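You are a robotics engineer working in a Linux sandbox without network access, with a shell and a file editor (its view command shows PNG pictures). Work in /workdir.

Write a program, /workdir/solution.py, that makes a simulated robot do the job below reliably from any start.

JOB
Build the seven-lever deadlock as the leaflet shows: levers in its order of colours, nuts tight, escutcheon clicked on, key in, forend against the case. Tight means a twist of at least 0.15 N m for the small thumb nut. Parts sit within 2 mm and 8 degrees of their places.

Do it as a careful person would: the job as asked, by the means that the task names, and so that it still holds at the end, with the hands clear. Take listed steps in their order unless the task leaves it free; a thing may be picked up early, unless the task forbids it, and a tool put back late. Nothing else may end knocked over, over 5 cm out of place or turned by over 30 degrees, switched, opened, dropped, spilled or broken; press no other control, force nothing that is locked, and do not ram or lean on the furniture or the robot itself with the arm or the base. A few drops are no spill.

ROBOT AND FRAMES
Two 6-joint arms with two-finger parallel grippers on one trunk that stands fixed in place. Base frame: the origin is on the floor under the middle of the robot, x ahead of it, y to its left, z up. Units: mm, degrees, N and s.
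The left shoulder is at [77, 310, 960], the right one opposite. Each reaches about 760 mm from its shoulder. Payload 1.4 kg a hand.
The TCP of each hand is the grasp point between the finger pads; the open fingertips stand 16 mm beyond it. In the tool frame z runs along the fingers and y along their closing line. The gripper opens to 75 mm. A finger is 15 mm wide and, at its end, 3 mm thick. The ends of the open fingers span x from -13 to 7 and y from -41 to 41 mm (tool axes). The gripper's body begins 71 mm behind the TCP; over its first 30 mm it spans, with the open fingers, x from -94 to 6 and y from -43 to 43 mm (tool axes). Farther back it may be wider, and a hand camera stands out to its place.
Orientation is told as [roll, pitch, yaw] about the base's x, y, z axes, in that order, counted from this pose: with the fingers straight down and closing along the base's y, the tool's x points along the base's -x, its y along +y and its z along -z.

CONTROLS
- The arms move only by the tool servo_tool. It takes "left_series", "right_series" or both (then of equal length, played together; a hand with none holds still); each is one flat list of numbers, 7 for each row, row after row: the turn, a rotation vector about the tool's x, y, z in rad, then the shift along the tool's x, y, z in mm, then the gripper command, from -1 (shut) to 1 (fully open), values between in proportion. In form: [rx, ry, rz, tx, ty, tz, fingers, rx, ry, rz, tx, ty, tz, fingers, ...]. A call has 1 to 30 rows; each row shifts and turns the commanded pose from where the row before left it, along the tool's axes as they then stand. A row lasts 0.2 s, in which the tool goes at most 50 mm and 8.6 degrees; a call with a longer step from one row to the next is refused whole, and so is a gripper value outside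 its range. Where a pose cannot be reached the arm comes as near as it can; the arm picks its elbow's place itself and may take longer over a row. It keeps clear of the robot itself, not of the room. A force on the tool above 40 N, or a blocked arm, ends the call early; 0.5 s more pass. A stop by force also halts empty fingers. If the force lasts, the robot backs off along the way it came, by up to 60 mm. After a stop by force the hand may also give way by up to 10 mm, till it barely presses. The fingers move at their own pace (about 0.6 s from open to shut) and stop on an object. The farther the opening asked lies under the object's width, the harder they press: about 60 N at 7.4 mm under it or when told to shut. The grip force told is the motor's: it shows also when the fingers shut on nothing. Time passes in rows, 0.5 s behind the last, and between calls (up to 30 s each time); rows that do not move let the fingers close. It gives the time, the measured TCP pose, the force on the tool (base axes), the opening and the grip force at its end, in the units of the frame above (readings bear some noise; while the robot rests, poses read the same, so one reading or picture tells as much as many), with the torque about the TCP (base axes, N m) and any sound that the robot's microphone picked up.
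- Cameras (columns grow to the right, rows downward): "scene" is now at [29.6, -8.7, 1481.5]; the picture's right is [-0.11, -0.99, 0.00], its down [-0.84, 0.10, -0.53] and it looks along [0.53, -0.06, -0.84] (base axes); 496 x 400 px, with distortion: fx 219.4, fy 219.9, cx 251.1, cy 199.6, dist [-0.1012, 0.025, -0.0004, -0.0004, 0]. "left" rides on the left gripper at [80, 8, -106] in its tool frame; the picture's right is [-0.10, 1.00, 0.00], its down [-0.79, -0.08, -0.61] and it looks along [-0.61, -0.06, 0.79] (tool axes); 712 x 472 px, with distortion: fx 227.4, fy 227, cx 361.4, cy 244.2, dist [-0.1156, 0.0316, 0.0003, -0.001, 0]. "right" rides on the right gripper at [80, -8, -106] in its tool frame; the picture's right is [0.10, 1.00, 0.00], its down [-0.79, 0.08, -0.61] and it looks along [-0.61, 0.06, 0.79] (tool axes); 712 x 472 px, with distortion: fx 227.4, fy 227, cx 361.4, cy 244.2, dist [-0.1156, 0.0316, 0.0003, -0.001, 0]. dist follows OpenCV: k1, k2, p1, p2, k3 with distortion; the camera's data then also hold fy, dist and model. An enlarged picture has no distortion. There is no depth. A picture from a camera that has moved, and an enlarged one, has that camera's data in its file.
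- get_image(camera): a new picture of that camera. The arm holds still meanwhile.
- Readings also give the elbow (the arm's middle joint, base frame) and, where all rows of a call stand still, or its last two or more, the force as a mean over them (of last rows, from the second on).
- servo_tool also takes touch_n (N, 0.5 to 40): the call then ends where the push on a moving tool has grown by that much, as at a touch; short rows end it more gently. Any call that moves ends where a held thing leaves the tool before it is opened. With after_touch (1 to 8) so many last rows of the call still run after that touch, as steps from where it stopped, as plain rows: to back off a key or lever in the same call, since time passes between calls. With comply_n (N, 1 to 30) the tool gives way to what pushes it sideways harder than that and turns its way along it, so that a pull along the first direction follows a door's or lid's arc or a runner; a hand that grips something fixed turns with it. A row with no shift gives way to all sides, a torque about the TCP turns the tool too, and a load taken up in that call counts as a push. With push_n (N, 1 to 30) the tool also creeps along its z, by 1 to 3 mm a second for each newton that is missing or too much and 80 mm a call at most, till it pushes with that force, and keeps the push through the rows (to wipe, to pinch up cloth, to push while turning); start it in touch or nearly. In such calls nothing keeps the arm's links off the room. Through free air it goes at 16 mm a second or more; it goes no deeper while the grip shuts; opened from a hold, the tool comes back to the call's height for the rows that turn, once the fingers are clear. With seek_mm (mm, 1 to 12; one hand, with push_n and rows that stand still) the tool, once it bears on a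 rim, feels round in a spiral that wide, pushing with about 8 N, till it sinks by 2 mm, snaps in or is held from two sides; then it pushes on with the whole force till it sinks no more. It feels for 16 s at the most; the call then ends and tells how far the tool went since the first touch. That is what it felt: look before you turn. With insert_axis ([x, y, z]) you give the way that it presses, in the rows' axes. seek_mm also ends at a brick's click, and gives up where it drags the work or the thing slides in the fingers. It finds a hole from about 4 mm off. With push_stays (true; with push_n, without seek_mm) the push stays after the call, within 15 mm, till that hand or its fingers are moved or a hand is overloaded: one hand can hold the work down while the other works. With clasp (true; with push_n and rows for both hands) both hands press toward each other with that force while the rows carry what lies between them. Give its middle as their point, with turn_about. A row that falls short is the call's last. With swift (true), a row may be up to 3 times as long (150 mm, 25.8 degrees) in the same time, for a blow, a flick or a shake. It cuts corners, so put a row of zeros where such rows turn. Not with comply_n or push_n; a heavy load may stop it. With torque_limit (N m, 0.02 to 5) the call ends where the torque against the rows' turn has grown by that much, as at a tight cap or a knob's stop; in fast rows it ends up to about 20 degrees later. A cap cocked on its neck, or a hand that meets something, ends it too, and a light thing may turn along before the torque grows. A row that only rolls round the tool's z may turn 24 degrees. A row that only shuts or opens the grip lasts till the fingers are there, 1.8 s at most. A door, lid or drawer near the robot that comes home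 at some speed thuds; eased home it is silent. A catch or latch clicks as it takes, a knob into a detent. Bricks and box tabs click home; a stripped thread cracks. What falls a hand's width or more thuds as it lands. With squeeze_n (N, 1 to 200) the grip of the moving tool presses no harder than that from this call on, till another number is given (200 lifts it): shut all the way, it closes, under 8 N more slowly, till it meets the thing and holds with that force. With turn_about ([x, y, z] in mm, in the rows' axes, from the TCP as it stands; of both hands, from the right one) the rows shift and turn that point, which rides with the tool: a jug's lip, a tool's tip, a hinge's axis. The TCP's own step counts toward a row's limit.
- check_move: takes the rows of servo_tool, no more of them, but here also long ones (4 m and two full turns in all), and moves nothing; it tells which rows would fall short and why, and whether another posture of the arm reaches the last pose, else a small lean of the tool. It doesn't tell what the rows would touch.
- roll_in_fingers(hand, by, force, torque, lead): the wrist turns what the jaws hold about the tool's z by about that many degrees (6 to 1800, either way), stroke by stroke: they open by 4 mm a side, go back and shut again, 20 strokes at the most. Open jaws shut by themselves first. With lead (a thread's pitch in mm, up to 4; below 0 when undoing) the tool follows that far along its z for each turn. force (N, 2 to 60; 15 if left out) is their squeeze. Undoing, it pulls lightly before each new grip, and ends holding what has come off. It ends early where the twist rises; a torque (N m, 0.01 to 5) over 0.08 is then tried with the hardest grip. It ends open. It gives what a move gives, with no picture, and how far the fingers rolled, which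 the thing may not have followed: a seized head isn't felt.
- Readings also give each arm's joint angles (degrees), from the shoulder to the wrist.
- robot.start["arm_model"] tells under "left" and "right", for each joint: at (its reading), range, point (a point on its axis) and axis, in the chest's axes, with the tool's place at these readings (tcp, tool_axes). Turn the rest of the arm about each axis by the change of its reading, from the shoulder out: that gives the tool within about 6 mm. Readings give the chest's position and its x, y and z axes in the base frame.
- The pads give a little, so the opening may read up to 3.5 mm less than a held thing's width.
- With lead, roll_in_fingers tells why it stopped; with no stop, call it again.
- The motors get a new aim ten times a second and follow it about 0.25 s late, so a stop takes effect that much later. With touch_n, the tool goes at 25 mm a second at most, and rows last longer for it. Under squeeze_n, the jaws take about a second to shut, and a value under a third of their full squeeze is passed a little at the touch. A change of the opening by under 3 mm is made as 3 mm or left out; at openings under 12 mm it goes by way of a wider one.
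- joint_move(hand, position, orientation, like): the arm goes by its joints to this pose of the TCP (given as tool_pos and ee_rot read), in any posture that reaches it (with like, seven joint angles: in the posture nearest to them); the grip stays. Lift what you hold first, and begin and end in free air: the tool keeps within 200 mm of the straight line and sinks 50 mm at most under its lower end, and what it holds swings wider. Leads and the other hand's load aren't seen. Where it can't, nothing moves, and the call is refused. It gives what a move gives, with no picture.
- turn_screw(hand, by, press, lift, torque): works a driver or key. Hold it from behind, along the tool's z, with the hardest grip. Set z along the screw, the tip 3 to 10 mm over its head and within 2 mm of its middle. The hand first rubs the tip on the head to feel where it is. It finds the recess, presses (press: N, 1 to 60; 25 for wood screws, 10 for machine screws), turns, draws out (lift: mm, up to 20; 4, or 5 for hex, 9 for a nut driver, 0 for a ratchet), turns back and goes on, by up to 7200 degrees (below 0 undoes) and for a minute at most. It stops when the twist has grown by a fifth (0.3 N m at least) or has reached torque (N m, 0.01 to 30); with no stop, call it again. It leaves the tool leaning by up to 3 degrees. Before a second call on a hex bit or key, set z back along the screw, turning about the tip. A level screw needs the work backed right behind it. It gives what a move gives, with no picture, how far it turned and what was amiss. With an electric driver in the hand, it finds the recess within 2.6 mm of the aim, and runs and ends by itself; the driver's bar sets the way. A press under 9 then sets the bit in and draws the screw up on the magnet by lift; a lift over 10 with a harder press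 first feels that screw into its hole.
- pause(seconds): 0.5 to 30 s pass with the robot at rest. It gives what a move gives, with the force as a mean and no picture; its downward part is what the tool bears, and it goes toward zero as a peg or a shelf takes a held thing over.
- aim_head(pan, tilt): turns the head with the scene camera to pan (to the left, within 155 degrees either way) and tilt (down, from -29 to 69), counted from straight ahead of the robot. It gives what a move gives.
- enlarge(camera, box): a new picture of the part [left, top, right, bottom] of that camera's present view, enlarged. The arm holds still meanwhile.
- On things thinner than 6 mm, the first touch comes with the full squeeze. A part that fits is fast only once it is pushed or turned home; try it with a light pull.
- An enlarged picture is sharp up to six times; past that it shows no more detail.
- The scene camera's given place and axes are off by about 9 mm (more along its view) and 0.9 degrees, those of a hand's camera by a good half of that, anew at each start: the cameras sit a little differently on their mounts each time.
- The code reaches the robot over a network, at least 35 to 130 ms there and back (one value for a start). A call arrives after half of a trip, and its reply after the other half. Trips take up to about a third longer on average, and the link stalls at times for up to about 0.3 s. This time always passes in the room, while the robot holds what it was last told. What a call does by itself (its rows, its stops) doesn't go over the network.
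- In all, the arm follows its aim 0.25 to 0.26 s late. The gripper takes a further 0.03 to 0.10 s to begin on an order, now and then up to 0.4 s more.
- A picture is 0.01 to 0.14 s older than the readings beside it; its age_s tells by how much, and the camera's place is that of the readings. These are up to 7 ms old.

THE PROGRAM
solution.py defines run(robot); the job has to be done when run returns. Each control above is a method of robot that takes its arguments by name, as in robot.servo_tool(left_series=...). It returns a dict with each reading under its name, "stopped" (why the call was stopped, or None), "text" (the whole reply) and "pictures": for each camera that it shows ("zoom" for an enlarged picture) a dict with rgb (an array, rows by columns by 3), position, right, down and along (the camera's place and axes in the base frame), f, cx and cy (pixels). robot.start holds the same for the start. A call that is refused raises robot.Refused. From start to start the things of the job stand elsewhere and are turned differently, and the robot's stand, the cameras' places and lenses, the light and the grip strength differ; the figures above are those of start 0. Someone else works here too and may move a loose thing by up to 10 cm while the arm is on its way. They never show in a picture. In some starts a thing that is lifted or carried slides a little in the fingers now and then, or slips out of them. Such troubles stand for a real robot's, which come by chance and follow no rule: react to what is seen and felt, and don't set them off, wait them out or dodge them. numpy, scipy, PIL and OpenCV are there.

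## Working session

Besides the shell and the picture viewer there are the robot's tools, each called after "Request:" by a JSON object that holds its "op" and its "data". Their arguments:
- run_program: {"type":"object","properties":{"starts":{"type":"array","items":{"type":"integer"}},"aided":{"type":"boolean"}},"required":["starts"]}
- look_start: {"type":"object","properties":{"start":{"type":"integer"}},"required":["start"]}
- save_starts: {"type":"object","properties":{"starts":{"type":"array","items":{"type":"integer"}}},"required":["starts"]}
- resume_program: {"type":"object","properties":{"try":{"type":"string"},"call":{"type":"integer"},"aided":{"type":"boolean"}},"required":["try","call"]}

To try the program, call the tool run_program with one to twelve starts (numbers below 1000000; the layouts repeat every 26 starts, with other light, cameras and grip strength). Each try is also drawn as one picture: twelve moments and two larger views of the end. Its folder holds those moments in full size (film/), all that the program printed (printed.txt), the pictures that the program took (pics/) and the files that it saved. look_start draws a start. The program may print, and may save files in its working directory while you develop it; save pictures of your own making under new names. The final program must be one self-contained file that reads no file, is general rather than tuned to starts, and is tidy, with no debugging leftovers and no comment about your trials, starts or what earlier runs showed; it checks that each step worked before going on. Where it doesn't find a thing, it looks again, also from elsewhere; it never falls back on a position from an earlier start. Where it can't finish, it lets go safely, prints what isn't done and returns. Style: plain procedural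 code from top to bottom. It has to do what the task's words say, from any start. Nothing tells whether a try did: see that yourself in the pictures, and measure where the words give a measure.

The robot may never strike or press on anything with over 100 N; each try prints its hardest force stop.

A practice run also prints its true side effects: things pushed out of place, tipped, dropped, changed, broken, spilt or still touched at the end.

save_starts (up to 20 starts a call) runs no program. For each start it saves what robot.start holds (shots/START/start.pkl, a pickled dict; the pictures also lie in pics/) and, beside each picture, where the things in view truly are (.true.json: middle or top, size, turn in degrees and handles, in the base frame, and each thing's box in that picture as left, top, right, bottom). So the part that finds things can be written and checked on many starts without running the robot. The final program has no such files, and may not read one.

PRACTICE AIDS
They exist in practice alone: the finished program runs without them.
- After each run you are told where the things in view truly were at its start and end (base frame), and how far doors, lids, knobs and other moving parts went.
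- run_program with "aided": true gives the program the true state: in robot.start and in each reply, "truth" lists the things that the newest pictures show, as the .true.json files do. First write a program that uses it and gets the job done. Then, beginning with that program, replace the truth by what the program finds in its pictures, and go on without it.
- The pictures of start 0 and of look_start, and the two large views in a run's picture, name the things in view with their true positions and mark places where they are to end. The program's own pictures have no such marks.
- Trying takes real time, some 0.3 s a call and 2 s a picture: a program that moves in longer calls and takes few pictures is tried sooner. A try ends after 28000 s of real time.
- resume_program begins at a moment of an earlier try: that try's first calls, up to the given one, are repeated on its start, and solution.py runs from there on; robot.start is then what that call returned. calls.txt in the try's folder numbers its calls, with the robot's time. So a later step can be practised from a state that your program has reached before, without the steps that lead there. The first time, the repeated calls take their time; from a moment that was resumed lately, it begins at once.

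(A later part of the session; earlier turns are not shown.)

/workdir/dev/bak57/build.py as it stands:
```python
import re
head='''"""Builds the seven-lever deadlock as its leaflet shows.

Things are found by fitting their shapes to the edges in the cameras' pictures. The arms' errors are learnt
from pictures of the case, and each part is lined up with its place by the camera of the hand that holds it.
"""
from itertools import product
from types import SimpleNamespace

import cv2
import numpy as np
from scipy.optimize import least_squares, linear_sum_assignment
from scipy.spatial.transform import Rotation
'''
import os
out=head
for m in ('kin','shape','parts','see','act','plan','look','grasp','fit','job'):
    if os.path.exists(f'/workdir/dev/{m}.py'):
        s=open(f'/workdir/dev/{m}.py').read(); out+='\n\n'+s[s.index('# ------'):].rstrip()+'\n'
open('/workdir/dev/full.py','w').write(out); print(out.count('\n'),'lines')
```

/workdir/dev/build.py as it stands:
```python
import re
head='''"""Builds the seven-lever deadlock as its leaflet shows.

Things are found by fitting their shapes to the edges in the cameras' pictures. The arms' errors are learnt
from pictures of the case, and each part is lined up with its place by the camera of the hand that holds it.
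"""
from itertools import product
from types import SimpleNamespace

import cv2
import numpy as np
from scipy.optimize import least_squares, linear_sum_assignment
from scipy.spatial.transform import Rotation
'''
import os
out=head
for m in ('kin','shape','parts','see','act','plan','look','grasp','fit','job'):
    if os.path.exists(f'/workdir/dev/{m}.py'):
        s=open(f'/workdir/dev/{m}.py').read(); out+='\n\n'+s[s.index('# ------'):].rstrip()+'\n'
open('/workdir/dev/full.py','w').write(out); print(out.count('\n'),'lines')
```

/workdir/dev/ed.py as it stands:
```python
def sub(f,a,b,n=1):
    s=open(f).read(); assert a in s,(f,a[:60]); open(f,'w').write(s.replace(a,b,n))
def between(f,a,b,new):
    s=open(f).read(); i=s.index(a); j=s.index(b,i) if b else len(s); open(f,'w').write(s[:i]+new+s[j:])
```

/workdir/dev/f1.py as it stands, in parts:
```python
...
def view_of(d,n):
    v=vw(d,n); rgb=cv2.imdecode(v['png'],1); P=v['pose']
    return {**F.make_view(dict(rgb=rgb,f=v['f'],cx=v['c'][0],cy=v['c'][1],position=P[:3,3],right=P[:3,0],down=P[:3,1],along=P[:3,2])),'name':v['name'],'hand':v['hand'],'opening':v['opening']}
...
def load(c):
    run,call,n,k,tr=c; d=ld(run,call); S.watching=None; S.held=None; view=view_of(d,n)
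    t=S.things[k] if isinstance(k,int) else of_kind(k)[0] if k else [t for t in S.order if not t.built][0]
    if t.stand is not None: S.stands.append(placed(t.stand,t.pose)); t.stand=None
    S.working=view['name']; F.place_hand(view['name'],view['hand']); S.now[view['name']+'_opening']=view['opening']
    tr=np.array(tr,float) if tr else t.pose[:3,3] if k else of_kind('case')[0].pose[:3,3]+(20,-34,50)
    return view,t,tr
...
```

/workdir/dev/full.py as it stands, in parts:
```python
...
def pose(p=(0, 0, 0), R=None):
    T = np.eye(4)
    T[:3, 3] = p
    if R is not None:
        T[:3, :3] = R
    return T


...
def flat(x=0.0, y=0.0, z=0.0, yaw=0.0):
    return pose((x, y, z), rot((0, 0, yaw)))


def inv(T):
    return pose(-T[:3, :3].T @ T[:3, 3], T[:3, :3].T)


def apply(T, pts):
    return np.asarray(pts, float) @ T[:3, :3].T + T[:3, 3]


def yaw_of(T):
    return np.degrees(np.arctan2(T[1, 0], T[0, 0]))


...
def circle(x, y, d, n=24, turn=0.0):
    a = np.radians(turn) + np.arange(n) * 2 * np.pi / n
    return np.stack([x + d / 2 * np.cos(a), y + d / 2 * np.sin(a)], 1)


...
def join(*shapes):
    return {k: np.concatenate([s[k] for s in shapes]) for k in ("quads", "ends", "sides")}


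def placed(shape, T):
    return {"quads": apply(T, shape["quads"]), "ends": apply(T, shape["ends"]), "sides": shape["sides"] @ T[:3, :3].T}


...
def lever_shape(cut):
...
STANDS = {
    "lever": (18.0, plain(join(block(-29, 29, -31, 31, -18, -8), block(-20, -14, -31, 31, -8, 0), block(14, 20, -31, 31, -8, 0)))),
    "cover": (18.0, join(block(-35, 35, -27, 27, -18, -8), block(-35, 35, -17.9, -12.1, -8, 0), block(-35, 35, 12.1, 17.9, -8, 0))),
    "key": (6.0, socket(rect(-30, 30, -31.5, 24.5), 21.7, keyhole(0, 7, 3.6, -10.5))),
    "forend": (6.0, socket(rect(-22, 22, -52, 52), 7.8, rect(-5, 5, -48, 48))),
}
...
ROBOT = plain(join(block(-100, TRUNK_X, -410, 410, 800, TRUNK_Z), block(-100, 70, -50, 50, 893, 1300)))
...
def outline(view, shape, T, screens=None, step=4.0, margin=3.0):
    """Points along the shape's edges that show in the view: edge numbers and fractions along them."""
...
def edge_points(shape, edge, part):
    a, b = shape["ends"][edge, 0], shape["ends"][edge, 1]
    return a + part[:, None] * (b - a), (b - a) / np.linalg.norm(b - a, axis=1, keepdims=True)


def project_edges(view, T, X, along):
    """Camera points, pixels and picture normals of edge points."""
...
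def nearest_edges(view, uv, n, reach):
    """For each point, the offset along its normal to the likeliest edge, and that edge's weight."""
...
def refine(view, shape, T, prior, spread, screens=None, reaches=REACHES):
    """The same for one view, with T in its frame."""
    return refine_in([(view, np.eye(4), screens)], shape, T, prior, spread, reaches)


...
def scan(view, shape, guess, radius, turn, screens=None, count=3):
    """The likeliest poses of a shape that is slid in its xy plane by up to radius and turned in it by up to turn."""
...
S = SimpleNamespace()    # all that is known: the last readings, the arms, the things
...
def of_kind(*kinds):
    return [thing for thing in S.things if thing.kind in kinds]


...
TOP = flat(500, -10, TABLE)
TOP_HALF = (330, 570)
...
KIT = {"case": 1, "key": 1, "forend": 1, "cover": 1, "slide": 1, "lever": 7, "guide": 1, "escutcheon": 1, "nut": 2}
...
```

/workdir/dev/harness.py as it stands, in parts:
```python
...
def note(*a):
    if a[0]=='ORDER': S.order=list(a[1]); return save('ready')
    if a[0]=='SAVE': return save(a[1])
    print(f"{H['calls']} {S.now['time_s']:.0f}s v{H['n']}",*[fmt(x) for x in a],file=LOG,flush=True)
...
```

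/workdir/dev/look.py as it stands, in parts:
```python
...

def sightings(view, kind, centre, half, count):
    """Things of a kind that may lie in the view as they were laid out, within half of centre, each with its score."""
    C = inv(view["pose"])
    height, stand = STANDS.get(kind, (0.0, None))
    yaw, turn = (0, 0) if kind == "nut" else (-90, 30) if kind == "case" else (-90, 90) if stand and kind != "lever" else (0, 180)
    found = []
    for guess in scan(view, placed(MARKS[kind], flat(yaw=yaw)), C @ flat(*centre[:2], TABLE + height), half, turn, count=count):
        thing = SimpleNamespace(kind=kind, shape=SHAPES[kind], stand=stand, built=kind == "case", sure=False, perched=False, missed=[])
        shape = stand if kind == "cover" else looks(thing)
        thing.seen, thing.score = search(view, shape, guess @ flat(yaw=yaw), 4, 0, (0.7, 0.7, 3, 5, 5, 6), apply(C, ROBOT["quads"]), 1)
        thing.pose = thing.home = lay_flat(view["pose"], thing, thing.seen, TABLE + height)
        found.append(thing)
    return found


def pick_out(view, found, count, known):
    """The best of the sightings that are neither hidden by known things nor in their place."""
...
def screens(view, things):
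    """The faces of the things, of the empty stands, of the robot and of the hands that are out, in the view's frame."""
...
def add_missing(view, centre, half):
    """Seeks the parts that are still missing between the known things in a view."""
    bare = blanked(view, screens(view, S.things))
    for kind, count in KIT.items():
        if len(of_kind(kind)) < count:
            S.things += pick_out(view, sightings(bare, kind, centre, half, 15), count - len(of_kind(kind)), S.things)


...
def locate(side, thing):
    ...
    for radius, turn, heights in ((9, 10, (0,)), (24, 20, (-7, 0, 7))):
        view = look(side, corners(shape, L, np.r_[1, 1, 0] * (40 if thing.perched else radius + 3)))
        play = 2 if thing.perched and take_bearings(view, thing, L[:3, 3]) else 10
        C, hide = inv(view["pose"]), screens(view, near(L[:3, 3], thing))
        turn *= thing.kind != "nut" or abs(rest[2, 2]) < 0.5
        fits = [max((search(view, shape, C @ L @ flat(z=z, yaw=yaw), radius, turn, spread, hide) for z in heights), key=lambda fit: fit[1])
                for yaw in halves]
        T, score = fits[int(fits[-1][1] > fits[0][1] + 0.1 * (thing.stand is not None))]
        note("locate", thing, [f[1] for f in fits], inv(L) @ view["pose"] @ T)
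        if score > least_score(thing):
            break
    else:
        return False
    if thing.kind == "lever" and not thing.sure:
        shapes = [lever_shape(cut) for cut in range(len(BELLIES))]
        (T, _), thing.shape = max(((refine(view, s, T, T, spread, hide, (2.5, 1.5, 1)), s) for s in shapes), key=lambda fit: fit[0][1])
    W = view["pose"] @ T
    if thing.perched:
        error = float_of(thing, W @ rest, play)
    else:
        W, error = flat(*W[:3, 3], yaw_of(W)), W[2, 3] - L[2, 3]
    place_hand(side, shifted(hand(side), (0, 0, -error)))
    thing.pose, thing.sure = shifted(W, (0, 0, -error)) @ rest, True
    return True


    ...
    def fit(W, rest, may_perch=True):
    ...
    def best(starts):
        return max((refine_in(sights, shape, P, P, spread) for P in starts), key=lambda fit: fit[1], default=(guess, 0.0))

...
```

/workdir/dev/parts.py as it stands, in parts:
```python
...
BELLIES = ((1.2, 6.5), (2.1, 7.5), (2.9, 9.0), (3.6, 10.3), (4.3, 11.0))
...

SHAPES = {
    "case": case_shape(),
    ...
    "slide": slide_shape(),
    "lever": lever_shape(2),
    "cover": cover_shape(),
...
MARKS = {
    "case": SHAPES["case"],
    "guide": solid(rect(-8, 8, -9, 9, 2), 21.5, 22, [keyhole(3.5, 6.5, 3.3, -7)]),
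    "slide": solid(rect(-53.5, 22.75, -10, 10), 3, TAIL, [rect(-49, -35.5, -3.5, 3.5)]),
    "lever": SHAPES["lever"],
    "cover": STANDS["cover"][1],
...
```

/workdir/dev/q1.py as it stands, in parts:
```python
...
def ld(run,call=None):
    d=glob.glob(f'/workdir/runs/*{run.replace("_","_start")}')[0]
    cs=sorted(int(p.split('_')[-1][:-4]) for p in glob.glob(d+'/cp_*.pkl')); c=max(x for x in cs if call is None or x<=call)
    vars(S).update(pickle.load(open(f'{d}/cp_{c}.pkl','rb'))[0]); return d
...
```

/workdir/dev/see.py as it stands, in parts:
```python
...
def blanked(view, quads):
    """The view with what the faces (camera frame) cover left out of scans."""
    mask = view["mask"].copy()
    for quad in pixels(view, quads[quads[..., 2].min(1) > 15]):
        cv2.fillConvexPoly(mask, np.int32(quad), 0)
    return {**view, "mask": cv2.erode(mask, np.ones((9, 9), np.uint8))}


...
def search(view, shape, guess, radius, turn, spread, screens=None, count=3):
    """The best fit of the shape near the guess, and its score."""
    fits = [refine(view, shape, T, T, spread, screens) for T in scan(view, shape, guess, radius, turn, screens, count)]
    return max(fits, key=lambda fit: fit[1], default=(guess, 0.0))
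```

View /workdir/pics/m.png

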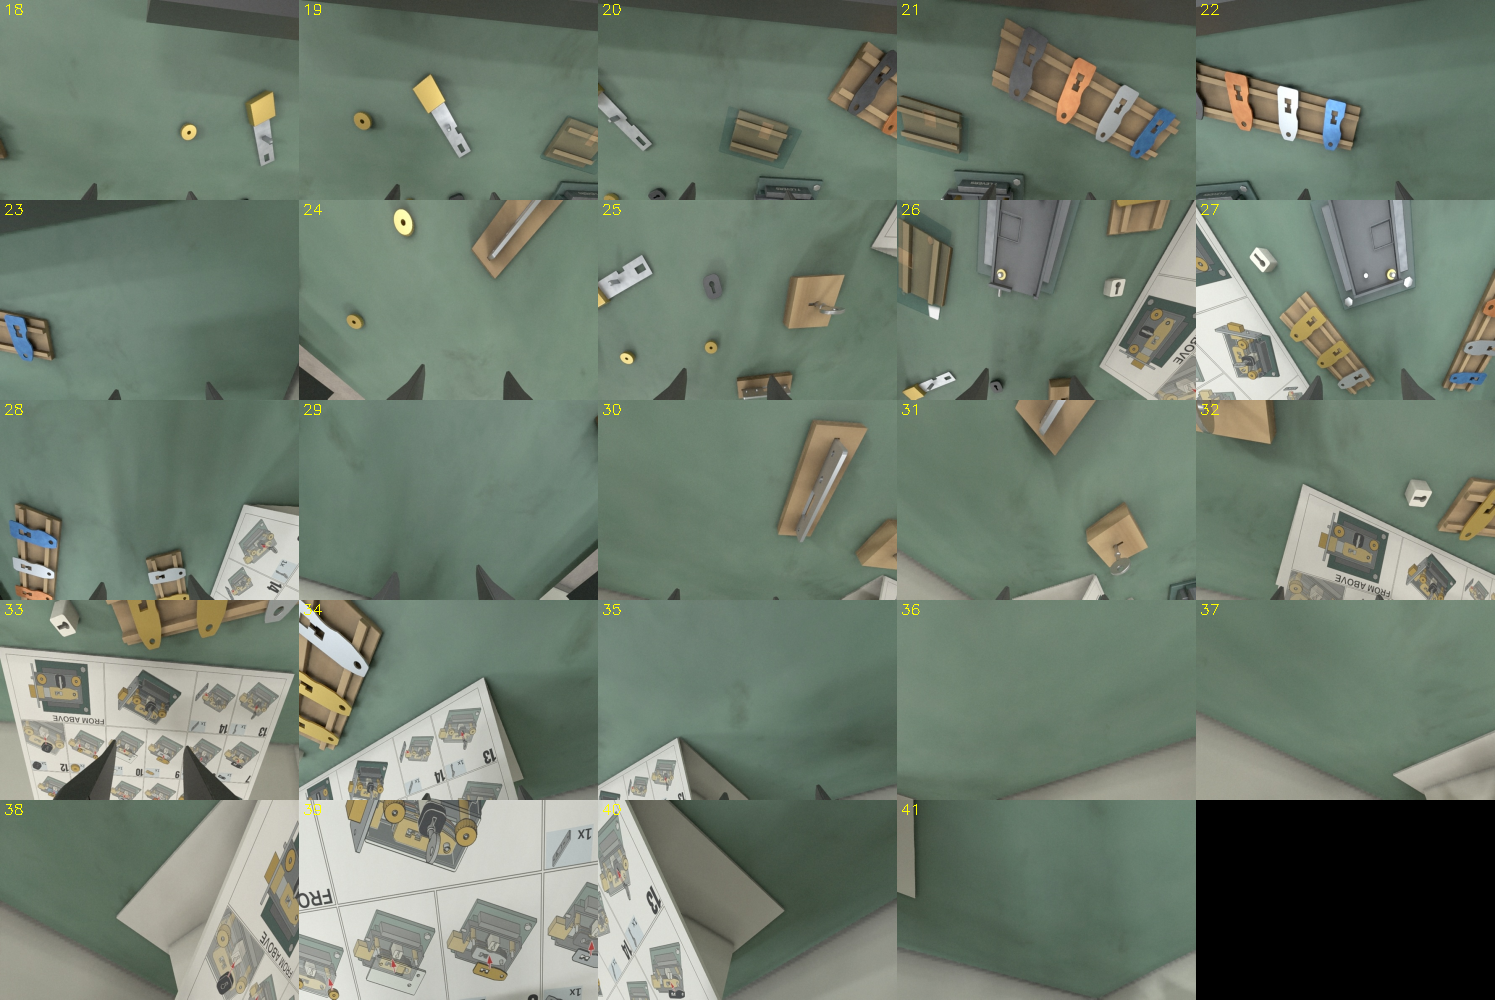

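View /workdir/runs/058_start29/v/3.jpg

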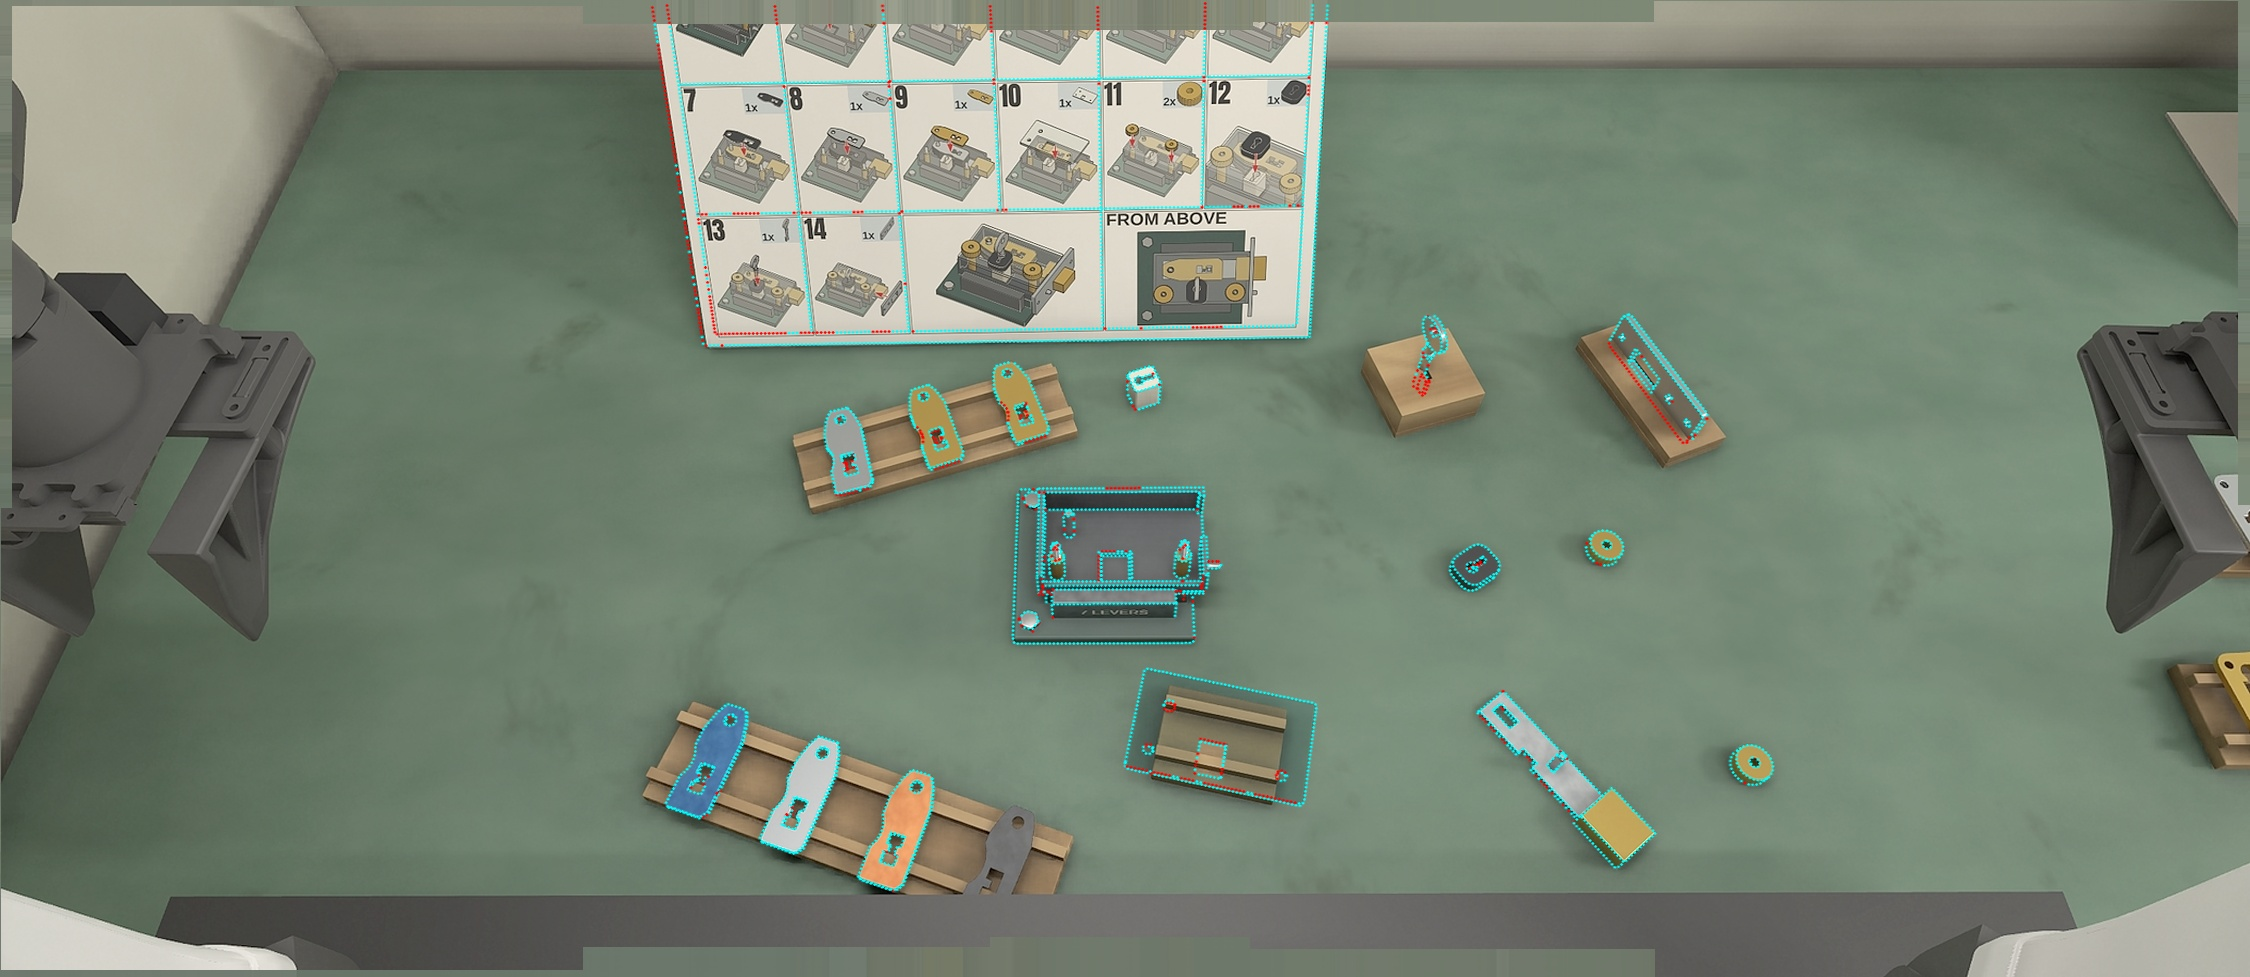

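```bash
cd /workdir/dev; sed -n 1,229p see.py | grep -n "" | sed -n 128,229p | cut -d: -f2-; cat > f11.py <<'E'
from f1 import *
ld('58_55',60); d='/workdir/runs/058_start29'; S.things=[]; S.working=None; S.stands=[]
view=view_of(d,3); S.head=view['pose']
for kind, count in KIT.items():
    found = sightings(view, kind, TOP[:3, 3], TOP_HALF, 10 + 3 * count)
    S.things += pick_out(view, found, count, S.things)
print([(t.kind,round(t.score,2)) for t in S.things])
bare = blanked(view, screens(view, S.things))
for t in sightings(bare,'lever',TOP[:3,3],TOP_HALF,15)[:15]: print(round(t.score,2),t.pose[:3,3],round(yaw_of(t.pose)),end='; ')
v=view_of(d,21); b2=blanked(v,screens(v,S.things)); print()
for t in sightings(b2,'lever',np.array([230,85,740.]),100,15): print(round(t.score,2),t.pose[:3,3],round(yaw_of(t.pose)),end='; ')
pickle.dump(S.things,open('/tmp/w/th29.pkl','wb'))
E
python3 f11.py
```

```text
            rows = [edge_rows(view, C @ T, X, along, centre, reach) for view, C, X, along in edges if len(X)]
            J, off, w = (np.concatenate(part) for part in zip(*rows))
            score = w.mean()
            w = w / (12 * reach ** 2)
            D = inv(T) @ prior
            pull = np.r_[rotvec(D[:3, :3]), apply(D, centre) - centre]
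            d = np.linalg.solve(J.T @ (J * w[:, None]) + np.diag(stiff), J.T @ (w * off) + stiff * pull)
            R = rot(d[:3])
            T = T @ pose(centre - R @ centre + d[3:], R)
    return T, score


def refine(view, shape, T, prior, spread, screens=None, reaches=REACHES):
    """The same for one view, with T in its frame."""
    return refine_in([(view, np.eye(4), screens)], shape, T, prior, spread, reaches)


def weakest_share(view, shape, T, screens):
    """The share of a shape's outline that is found among its edges of the direction where that is least."""
    _, uv, n = project_edges(view, T, *edge_points(shape, *outline(view, shape, T, screens)))
    facing = (n @ [np.cos(np.arange(8) * np.pi / 8), np.sin(np.arange(8) * np.pi / 8)]) ** 4
    return (nearest_edges(view, uv, n, 1)[1] @ facing / facing.sum(0)).min()


def evenness(view, shape, T, screens):
    """How far the faces of a shape that face the same way show one colour in the view, from 0 to 1."""
    a, b, c, d = apply(T, shape["quads"]).transpose(1, 0, 2)
    u, v = np.mgrid[0.2:0.9:0.3, 0.2:0.9:0.3].reshape(2, -1, 1, 1)
    P, n = ((a + u * (b - a)) * (1 - v) + (d + u * (c - d)) * v).reshape(-1, 3), np.tile(np.cross(c - a, d - b), (9, 1))
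    area = -np.einsum("ij,ij->i", n, P) * ~hidden(P, np.concatenate([apply(T, shape["quads"]), screens]))
    P, n, area = P[area > 0], n[area > 0], area[area > 0]
    uv = np.clip(np.round(pixels(view, P)).astype(int), 0, view["size"] - 1)
    tone, n = view["tone"][uv[:, 1], uv[:, 0]], n / np.linalg.norm(n, axis=1, keepdims=True)
    pairs = (n @ n.T > 0.97) * np.outer(area, area)
    return (pairs * (np.abs(tone[:, None] - tone).max(2) < 0.25)).sum() / (pairs.sum() + 1e-9)


def blanked(view, quads):
    """The view with what the faces (camera frame) cover left out of scans."""
    mask = view["mask"].copy()
    for quad in pixels(view, quads[quads[..., 2].min(1) > 15]):
        cv2.fillConvexPoly(mask, np.int32(quad), 0)
    return {**view, "mask": cv2.erode(mask, np.ones((9, 9), np.uint8))}


def plane_edges(view, F, half, cell):
    """For 12 directions, how well an edge shows at each cell of the picture laid onto the xy plane of F."""
    K = np.array([[view["f"], 0, view["c"][0]], [0, view["f"], view["c"][1]], [0, 0, 1]])
    H = K @ F[:3, [0, 1, 3]] @ np.array([[cell / 2, 0, -half[0] * cell], [0, cell / 2, -half[1] * cell], [0, 0, 1]])
    size, flags = (4 * int(half[0]) + 2, 4 * int(half[1]) + 2), cv2.WARP_INVERSE_MAP | cv2.INTER_LINEAR
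    tensor = gradients(cv2.warpPerspective(view["tone"], H, size, flags=flags, borderMode=cv2.BORDER_REFLECT), 1.0)
    tensor *= cv2.warpPerspective(view["mask"], H, size, flags=flags)[..., None]
    maps = []
    for a in np.arange(12) * np.pi / 12:
        e = across(tensor, np.float32(np.cos(a)), np.float32(np.sin(a))) ** 2
        e = cv2.dilate(e / (e + 3), np.ones((3, 3), np.uint8))[::2, ::2]
        maps.append(e - 0.6 * cv2.blur(e, (9, 9)))
    return maps


def scan(view, shape, guess, radius, turn, screens=None, count=3):
    """The likeliest poses of a shape that is slid in its xy plane by up to radius and turned in it by up to turn."""
    X, _ = edge_points(shape, *outline(view, shape, guess, screens, margin=-1e4))
    if len(X) < 12:
        return []
    F = guess @ flat(z=np.median(X[:, 2]))
    eye = inv(F)[:3, 3]
    cell = 2.8 * F[2, 3] / view["f"]
    step = np.degrees(2.5 * cell / np.linalg.norm(X[:, :2], axis=1).max())
    n = int(np.ceil(turn / step - 0.5))
    yaws = np.arange(-n, n + 1) * turn / (n + 0.5)
    patterns = []
    for yaw in yaws:
        T = guess @ flat(yaw=yaw)
        X, along = edge_points(shape, *outline(view, shape, T, screens, step=6.0, margin=-1e4))
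        a, b = (apply(inv(F) @ T, p) - eye for p in (X, X + 0.05 * along))
        a, b = (eye[:2] - p[:, :2] * eye[2] / p[:, 2:] for p in (a, b))
        way = np.round(np.arctan2(b[:, 0] - a[:, 0], a[:, 1] - b[:, 1]) / np.pi * 12).astype(int) % 12
        patterns.append(np.c_[way, np.clip(np.round(a / cell), -400, 400).astype(int)])
    r = np.ceil(np.ones(2) * radius / cell).astype(int)
    pad = np.abs(np.concatenate(patterns)[:, 1:]).max(0)
    maps = plane_edges(view, F, r + pad, cell)
    found = []
    for yaw, pattern in zip(yaws, patterns):
        total = np.zeros(2 * r[::-1] + 1, np.float32)
        for k, u, v in pattern + (0, *pad):
            total += maps[k][v:v + 2 * r[1] + 1, u:u + 2 * r[0] + 1]
        for _ in range(count):
            _, top, _, (u, v) = cv2.minMaxLoc(total)
            found.append((top / max(len(pattern), 1), u, v, yaw))
            total[max(v - 3, 0):v + 4, max(u - 3, 0):u + 4] = -1e9
    best = []
    for _, u, v, yaw in sorted(found, reverse=True):
        if len(best) < count and all(max(abs(u - a), abs(v - b)) > 3 or abs(wrap(yaw - c)) > 2.5 * step for a, b, c in best):
            best.append((u, v, yaw))
    return [guess @ flat((u - r[0]) * cell, (v - r[1]) * cell, 0, yaw) for u, v, yaw in best]


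def search(view, shape, guess, radius, turn, spread, screens=None, count=3):
    """The best fit of the shape near the guess, and its score."""
    fits = [refine(view, shape, T, T, spread, screens) for T in scan(view, shape, guess, radius, turn, screens, count)]
    return max(fits, key=lambda fit: fit[1], default=(guess, 0.0))
[('case', np.float64(0.75)), ('key', np.float64(0.85)), ('forend', np.float64(0.84)), ('cover', np.float64(0.92)), ('slide', np.float64(0.87)), ('lever', np.float64(0.85)), ('lever', np.float64(0.8)), ('lever', np.float64(0.74)), ('lever', np.float64(0.73)), ('lever', np.float64(0.69)), ('lever', np.float64(0.69)), ('guide', np.float64(0.86)), ('escutcheon', np.float64(0.81)), ('nut', np.float64(0.87)), ('nut', np.float64(0.82))]
0.44 [653.8 -68.6 758. ] -88; 0.43 [653.5 -48.8 758. ] -88; 0.38 [590.6 -65.5 758. ] 88; 0.45 [654.7 -62.9 758. ] 88; 0.42 [655.4 -47.2 758. ] 81; 0.33 [656.  -39.3 758. ] 80; 0.43 [653.8 -48.1 758. ] -88; 0.45 [653.5 -57.8 758. ] -88; 0.34 [656.  -31.5 758. ] 79; 0.4 [700.5 -22.6 758. ] 56; 0.38 [712.3 189.2 758. ] 71; 0.41 [712.  267.1 758. ] 72; 0.39 [712.6 111.7 758. ] 71; 0.44 [610.5 -71.8 758. ] -88; 0.36 [591.8 234.  758. ] 64; 
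0.45 [185.3  62.3 758. ] 159; 0.19 [200.3 172.1 758. ] -101; 0.19 [182.7 116.  758. ] -102; 0.18 [199.8 168.3 758. ] -102; 0.14 [188.4 131.2 758. ] 65; 0.19 [182.7 116.  758. ] -102; 0.19 [187.4 142.3 758. ] -101; 0.27 [193.3 141.  758. ] -107; 0.25 [192.6 137.9 758. ] 72; 0.23 [198.9 164.6 758. ] 75; 0.7 [221.5 174.6 758. ] 162; 0.22 [197.1  41.  758. ] 162; 0.19 [180.8 108.6 758. ] 75; 0.16 [206.7 187.6 758. ] 64; 0.14 [179.5 105.9 758. ] -101; 
```

```bash
cd /workdir/dev; sed -n 1,127p see.py; python3 - <<'E'
import glob,re,numpy as np
from collections import defaultdict
D=defaultdict(list)
for r in sorted(glob.glob('/workdir/runs/05[278]*')):
    for l in open(r+'/log.txt'):
        w=l.split()
        if len(w)>5 and w[3]=='locate':
            s=max(float(x) for x in re.search(r'\(([^)]*)\)',l)[1].split()); D[w[4]].append((s,r[-11:].replace('_start','_').split('/')[-1],w[2]))
for k,v in D.items(): print(k,len(v),' '.join(f'{s:.2f}@{r}{n}' for s,r,n in sorted(x for x in v if x[0]>.33)[:9]))
E
```

```text
import cv2
import numpy as np
from kin import *
from shape import *

# ---------------------------------------------------------------- fitting shapes to pictures
# A view is an enlarged picture with its pinhole data, its edge gradients and the camera's pose as read.
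REACHES = (6, 4, 2.5, 1.5, 1)    # pixels within which edges are sought, round by round


def gradients(tone, sigma):
    """The colour gradients' products xx, xy and yy, in units of the picture's noise."""
    g = cv2.GaussianBlur(tone, (0, 0), sigma)
    gx, gy = (cv2.Sobel(g, cv2.CV_32F, i, 1 - i, ksize=3, scale=sigma / 8) for i in (1, 0))
    tensor = np.stack([np.einsum("ijk,ijk->ij", a, b) for a, b in ((gx, gx), (gx, gy), (gy, gy))], 2)
    noise = np.sqrt(np.median(tensor[::3, ::3, 0] + tensor[::3, ::3, 2]))
    return tensor / np.float32(0.008 + 2 * noise) ** 2


def camera_pose(pic):
    u, _, vt = np.linalg.svd(np.stack([pic["right"], pic["down"], pic["along"]], 1))
    return pose(pic["position"], u @ vt)


def make_view(pic):
    tone = np.log(pic["rgb"].astype(np.float32) + 25.0)
    return {"rgb": pic["rgb"], "tone": tone, "fine": gradients(tone, 1.0), "coarse": gradients(tone, 1.8), "mask": np.ones_like(tone[..., 0]),
            "f": pic["f"], "c": np.array([pic["cx"], pic["cy"]]), "size": np.array(tone.shape[1::-1]), "pose": camera_pose(pic)}


def pixels(view, P):
    return P[..., :2] / np.maximum(P[..., 2:], 1e-3) * view["f"] + view["c"]


def hidden(P, quads, slack=0.3):
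    """Which of the points (camera frame) lie behind one of the faces."""
    n = np.cross(quads[:, 2] - quads[:, 0], quads[:, 3] - quads[:, 1])
    d = np.einsum("ij,ij->i", n, quads[:, 0])
    uv = quads[..., :2] / np.maximum(quads[..., 2:], 1e-3)
    at = P[:, :2] / P[:, 2:]
    keep = (d < 0) & (uv.max(1) > at.min(0)).all(1) & (uv.min(1) < at.max(0)).all(1)
    quads, n, d = quads[keep], n[keep], d[keep]
    walls = np.cross(quads, np.roll(quads, -1, 1))
    near = P * (1 - slack / np.linalg.norm(P, axis=1, keepdims=True))
    i, j = np.nonzero((P @ walls[:, 0].T <= 0) & (P @ walls[:, 2].T <= 0))
    hit = (np.einsum("ikj,ij->ik", walls[j][:, 1::2], P[i]) <= 0).all(1) & (np.einsum("ij,ij->i", near[i], n[j]) < d[j])
    out = np.zeros(len(P), bool)
    out[i[hit]] = True
    return out


def outline(view, shape, T, screens=None, step=4.0, margin=3.0):
    """Points along the shape's edges that show in the view: edge numbers and fractions along them."""
    ends, sides = apply(T, shape["ends"]), shape["sides"] @ T[:3, :3].T
    ray = ends.mean(1)
    facing = -np.einsum("ijk,ik->ij", sides, ray / np.linalg.norm(ray, axis=1, keepdims=True))
    sharp = np.einsum("ij,ij->i", sides[:, 0], sides[:, 1]) < shape.get("crease", 0.8)
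    shown = (facing.max(1) > 0) & (sharp | (facing.min(1) <= 0)) & (ends[..., 2].min(1) > 15)
    length = np.linalg.norm(np.diff(pixels(view, ends), axis=1)[:, 0], axis=1) * shown
    total = np.cumsum(length)
    at = np.arange(step / 2, total[-1], step)
    edge = np.searchsorted(total, at)
    part = 1 - (total[edge] - at) / length[edge]
    P = ends[edge, 0] + part[:, None] * (ends[edge, 1] - ends[edge, 0])
    uv = pixels(view, P)
    keep = ((uv > margin) & (uv < view["size"] - 1 - margin)).all(1)
    edge, part, P = edge[keep], part[keep], P[keep]
    if len(P):
        quads = apply(T, shape["quads"])
        keep = ~hidden(P, quads if screens is None else np.concatenate([quads, screens]))
        edge, part = edge[keep], part[keep]
    return edge, part


def edge_points(shape, edge, part):
    a, b = shape["ends"][edge, 0], shape["ends"][edge, 1]
    return a + part[:, None] * (b - a), (b - a) / np.linalg.norm(b - a, axis=1, keepdims=True)


def project_edges(view, T, X, along):
    """Camera points, pixels and picture normals of edge points."""
    P = apply(T, X)
    uv = pixels(view, P)
    t = pixels(view, P + 0.05 * along @ T[:3, :3].T) - uv
    t /= np.maximum(np.linalg.norm(t, axis=1, keepdims=True), 1e-9)
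    return P, uv, np.stack([-t[:, 1], t[:, 0]], 1)


def across(tensor, nx, ny):
    """Strength of the picture's edges that run square to the normal."""
    return np.sqrt(np.maximum((tensor[..., 0] - tensor[..., 2]) * (nx * nx - ny * ny) + 4 * tensor[..., 1] * nx * ny, 0))


def nearest_edges(view, uv, n, reach):
    """For each point, the offset along its normal to the likeliest edge, and that edge's weight."""
    s = np.arange(-np.ceil(2.5 * reach) - 1, np.ceil(2.5 * reach) + 1.5)
    at = (uv[:, None] + s[None, :, None] * n[:, None]).astype(np.float32)
    e = across(cv2.remap(view["coarse" if reach > 3 else "fine"], at[..., 0], at[..., 1], cv2.INTER_LINEAR), n[:, :1], n[:, 1:])
    left, mid, right = e[:, :-2], e[:, 1:-1], e[:, 2:]
    off = s[1:-1] + np.clip(0.5 * (left - right) / np.minimum(left - 2 * mid + right, -1e-6), -0.5, 0.5)
    weight = mid ** 2 / (mid ** 2 + 2.0) * ((mid > left) & (mid >= right) & (mid > 0.5)) * np.exp(-0.5 * (off / reach) ** 2)
    best = weight.argmax(1)[:, None]
    return np.take_along_axis(off, best, 1)[:, 0], np.take_along_axis(weight, best, 1)[:, 0]


def edge_rows(view, T, X, along, centre, reach):
    """For each edge point: how its offset changes with a turn (degrees, about centre) and a shift of the shape, the offset and its weight."""
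    P, uv, n = project_edges(view, T, X, along)
    g = np.c_[n, -np.einsum("ij,ij->i", n, P[:, :2] / P[:, 2:])] * view["f"] / P[:, 2:] @ T[:3, :3]
    return np.c_[np.radians(np.cross(X - centre, g)), g], *nearest_edges(view, uv, n, reach)


def refine_in(sights, shape, T, prior, spread, reaches=REACHES):
    """Moves the shape's pose T onto the edges in some sights, each a view, the way from T's frame to the view's, and its screens.

    spread: how far it may be from prior, as turns about and shifts along the shape's axes.
    Gives the pose and the share of its outline that was found.
    """
    centre = (shape["ends"].min((0, 1)) + shape["ends"].max((0, 1))) / 2
    stiff = 1 / np.asarray(spread, float) ** 2
    score = 0.0
    for k, reach in enumerate(reaches):
        if k % 2 == 0:
            edges = [(view, C, *edge_points(shape, *outline(view, shape, C @ T, screens))) for view, C, screens in sights]
        if sum(len(X) for _, _, X, _ in edges) < 20:
            return T, 0.0
        for _ in range(3):
guide 49 0.70@052_62v19 0.78@052_65v18 0.81@057_45v18 0.82@057_45v19 0.83@052_63v22 0.84@052_68v18 0.85@052_54v18 0.85@057_35v18 0.85@057_39v18
slide 46 0.68@057_45v27 0.69@057_33v25 0.69@058_55v24 0.71@052_63v29 0.71@057_45v26 0.72@058_55v27 0.73@052_60v24 0.73@052_65v25 0.74@057_35v30
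lever 293 0.38@058_61v31 0.51@057_35v40 0.55@052_53v57 0.55@057_33v62 0.58@052_57v46 0.58@058_27v63 0.59@058_55v63 0.61@052_68v65 0.61@057_80v75
cover 34 0.50@057_35v94 0.52@057_45v76 0.54@052_60v74 0.57@057_80v94 0.58@052_59v77 0.58@052_62v76 0.58@058_52v78 0.60@058_38v80 0.61@058_27v81
nut 71 0.39@052_65v108 0.41@052_65v106 0.45@052_65v107 0.47@052_58v124 0.48@052_65v109 0.48@052_66v118 0.52@052_60v104 0.53@052_53v81 0.53@052_63v124
escutcheon 42 0.55@057_35v151 0.57@057_35v149 0.59@052_65v134 0.64@052_53v127 0.64@052_62v144 0.64@058_55v136 0.65@057_44v150 0.65@057_45v139 0.65@058_32v135
key 30 0.67@057_35v174 0.70@052_62v155 0.72@052_53v138 0.72@052_65v153 0.72@057_45v180 0.73@058_43v144 0.74@057_39v148 0.74@057_41v150 0.74@058_27v160
forend 68 0.35@052_63v208 0.37@052_63v230 0.39@052_63v185 0.39@052_63v222 0.39@052_63v250 0.39@052_63v257 0.40@052_63v186 0.41@052_63v252 0.42@052_63v206
```

```bash
cd /workdir/dev; cat > f12.py <<'E'
from f1 import *
ld('58_55',60); d='/workdir/runs/058_start29'; S.things=pickle.load(open('/tmp/w/th29.pkl','rb')); S.working=None; S.stands=[]
ims=[]
for n in (21,3):
    v=view_of(d,n); C=inv(v['pose']); best=[]
    for cut in range(5):
        sh=join(lever_shape(cut),STANDS['lever'][1])
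        best.append(max((search(v,sh,C@flat(188,62,758+z,159),15,5,(0.7,.7,3,5,5,6),apply(C,ROBOT['quads'])) for z in(-5,0,5)),key=lambda f:f[1])+(sh,))
    print(n,[round(b[1],2) for b in best]); T,s,sh=max(best,key=lambda b:b[1]); print((v['pose']@T)[:3,3])
    X,al=edge_points(sh,*outline(v,sh,T,apply(C,ROBOT['quads']))); P,uv,nn=project_edges(v,T,X,al); off,w=nearest_edges(v,uv,nn,1.0)
    m=uv.mean(0).astype(int); im=cv2.resize(cv2.getRectSubPix(v['rgb'],(200,200),(m[0]-.5,m[1]-.5)),None,fx=3,fy=3,interpolation=cv2.INTER_CUBIC)
    for p,ww in zip((uv-m+100.5)*3,w): cv2.circle(im,(int(p[0]),int(p[1])),2,(255*(1-ww),255*ww,0),-1)
    ims.append(im[...,::-1])
cv2.imwrite('/workdir/pics/m.png',np.hstack(ims))
E
python3 f12.py
```

```text
21 [np.float64(0.45), np.float64(0.45), np.float64(0.46), np.float64(0.51), np.float64(0.58)]
[185.3  62.5 761.3]
3 [np.float64(0.68), np.float64(0.67), np.float64(0.68), np.float64(0.7), np.float64(0.72)]
[203.3  56.4 757.4]
```

View /workdir/pics/m.png

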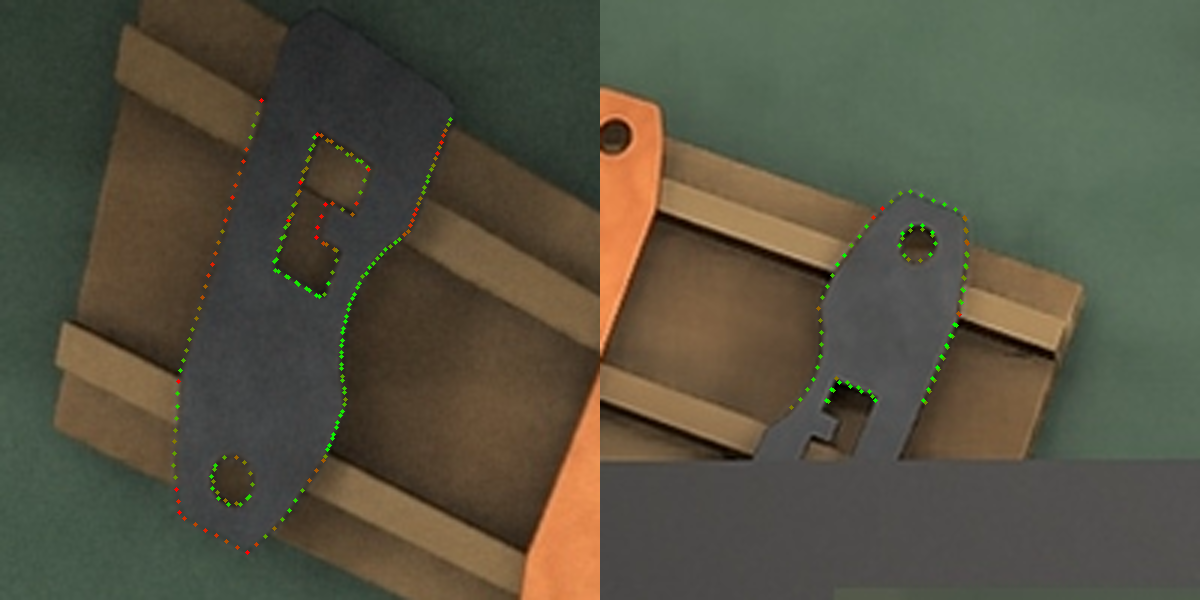

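```bash
cd /workdir/dev; cat > e.py <<'E'
from ed import *
sub('look.py','''def sightings(view''','''def fit_cut(view, lever, T, spread, hide):
    """Gives a lever that shows at T the belly and gate that fit it best; gives that fit."""
    fit, lever.shape = max(((refine(view, s, T, T, spread, hide, (2.5, 1.5, 1)), s) for s in CUTS), key=lambda fit: fit[0][1])
    return fit


def sightings(view''')
sub('look.py','''    found = []
    for guess in scan(view, placed(MARKS''','''    found, sway, hide = [], 0.7 if view["name"] == "scene" else 2, apply(C, ROBOT["quads"])
    spread = (sway, sway, 3, 5, 5, 6)
    for guess in scan(view, placed(MARKS''')
sub('look.py','''4, 0, (0.7, 0.7, 3, 5, 5, 6), apply(C, ROBOT["quads"]), 1)
''','''4, 0, spread, hide, 1)
        if kind == "lever" and 0.35 < thing.score < 0.6:
            thing.seen, thing.score = fit_cut(view, thing, thing.seen, spread, hide)
''')
sub('look.py','''        note("locate", thing''','''        if thing.kind == "lever" and not thing.sure and score > 0.35:
            T, score = fit_cut(view, thing, T, spread, hide)
        note("locate", thing''')
between('look.py','''    if thing.kind == "lever" and not thing.sure:
''','''    W = view["pose"] @ T
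''','')
sub('parts.py','''SHAPES = {''','''CUTS = [lever_shape(cut) for cut in range(len(BELLIES))]
SHAPES = {''')
sub('parts.py','''"lever": lever_shape(2),''','''"lever": CUTS[2],''')
sub('look.py','''    """Seeks the parts that are still missing between the known things in a view."""
    bare = blanked(view, screens(view, S.things))
    for kind, count in KIT.items():
        if len(of_kind(kind)) < count:
            S.things += pick_out(view, sightings(bare, kind, centre, half, 15), count - len(of_kind(kind)), S.things)
''','''    """Seeks the parts that are still missing between the known things in a view, and levers also beside the known ones."""
    bare = blanked(view, screens(view, S.things))
    for kind, count in KIT.items():
        if len(of_kind(kind)) < count:
            found = sightings(bare, kind, centre, half, 15)
            for lever, aside in product(of_kind("lever"), (-58, 58) if kind == "lever" and view["name"] == "scene" else ()):
                found += sightings(bare, kind, apply(lever.pose, (0, aside, 0)), 12, 3)
            S.things += pick_out(view, found, count - len(of_kind(kind)), S.things)
''')
E
cat ed.py; python3 e.py && python3 build.py; grep -n -A26 "^def locate" look.py | tail -16
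cat > f11.py <<'E'
from f1 import *
ld('58_55',60); lf=of_kind('leaflet')[0]; d='/workdir/runs/058_start29'; S.working=None; S.stands=[]
for n in (3,20,21,22,26,27,32,33,34,39):
    S.things=pickle.load(open('/tmp/w/th29.pkl','rb'))+[lf]; v=view_of(d,n); k=n-18
    c=TOP[:3,3] if n==3 else np.array([(230, 400, 570, 720)[k//6],-425+170*(k%6),740.]); t0=time.time()
    add_missing(v,c,TOP_HALF if n==3 else 100); print(n,[(round(t.score,2),t.pose[:3,3],round(yaw_of(t.pose))) for t in S.things[16:]],round(time.time()-t0,1))
E
python3 f11.py
```

```text
def sub(f,a,b,n=1):
    s=open(f).read(); assert a in s,(f,a[:60]); open(f,'w').write(s.replace(a,b,n))
def between(f,a,b,new):
    s=open(f).read(); i=s.index(a); j=s.index(b,i) if b else len(s); open(f,'w').write(s[:i]+new+s[j:])
2431 lines
360-                for yaw in halves]
361-        T, score = fits[int(fits[-1][1] > fits[0][1] + 0.1 * (thing.stand is not None))]
362-        if thing.kind == "lever" and not thing.sure and score > 0.35:
363-            T, score = fit_cut(view, thing, T, spread, hide)
364-        note("locate", thing, [f[1] for f in fits], inv(L) @ view["pose"] @ T)
365-        if score > least_score(thing):
366-            break
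367-    else:
368-        return False
369-    W = view["pose"] @ T
370-    if thing.perched:
371-        error = float_of(thing, W @ rest, play)
372-    else:
373-        W, error = flat(*W[:3, 3], yaw_of(W)), W[2, 3] - L[2, 3]
374-    place_hand(side, shifted(hand(side), (0, 0, -error)))
375-    thing.pose, thing.sure = shifted(W, (0, 0, -error)) @ rest, True
3 [(np.float64(0.7), array([203.2,  56.6, 758. ]), 158)] 1.6
20 [] 0.4
21 [(np.float64(0.59), array([185.3,  62.3, 758. ]), 159)] 0.3
22 [] 0.3
26 [] 0.2
27 [] 0.2
32 [] 0.3
33 [] 0.3
34 [] 0.3
39 [] 0.3
```

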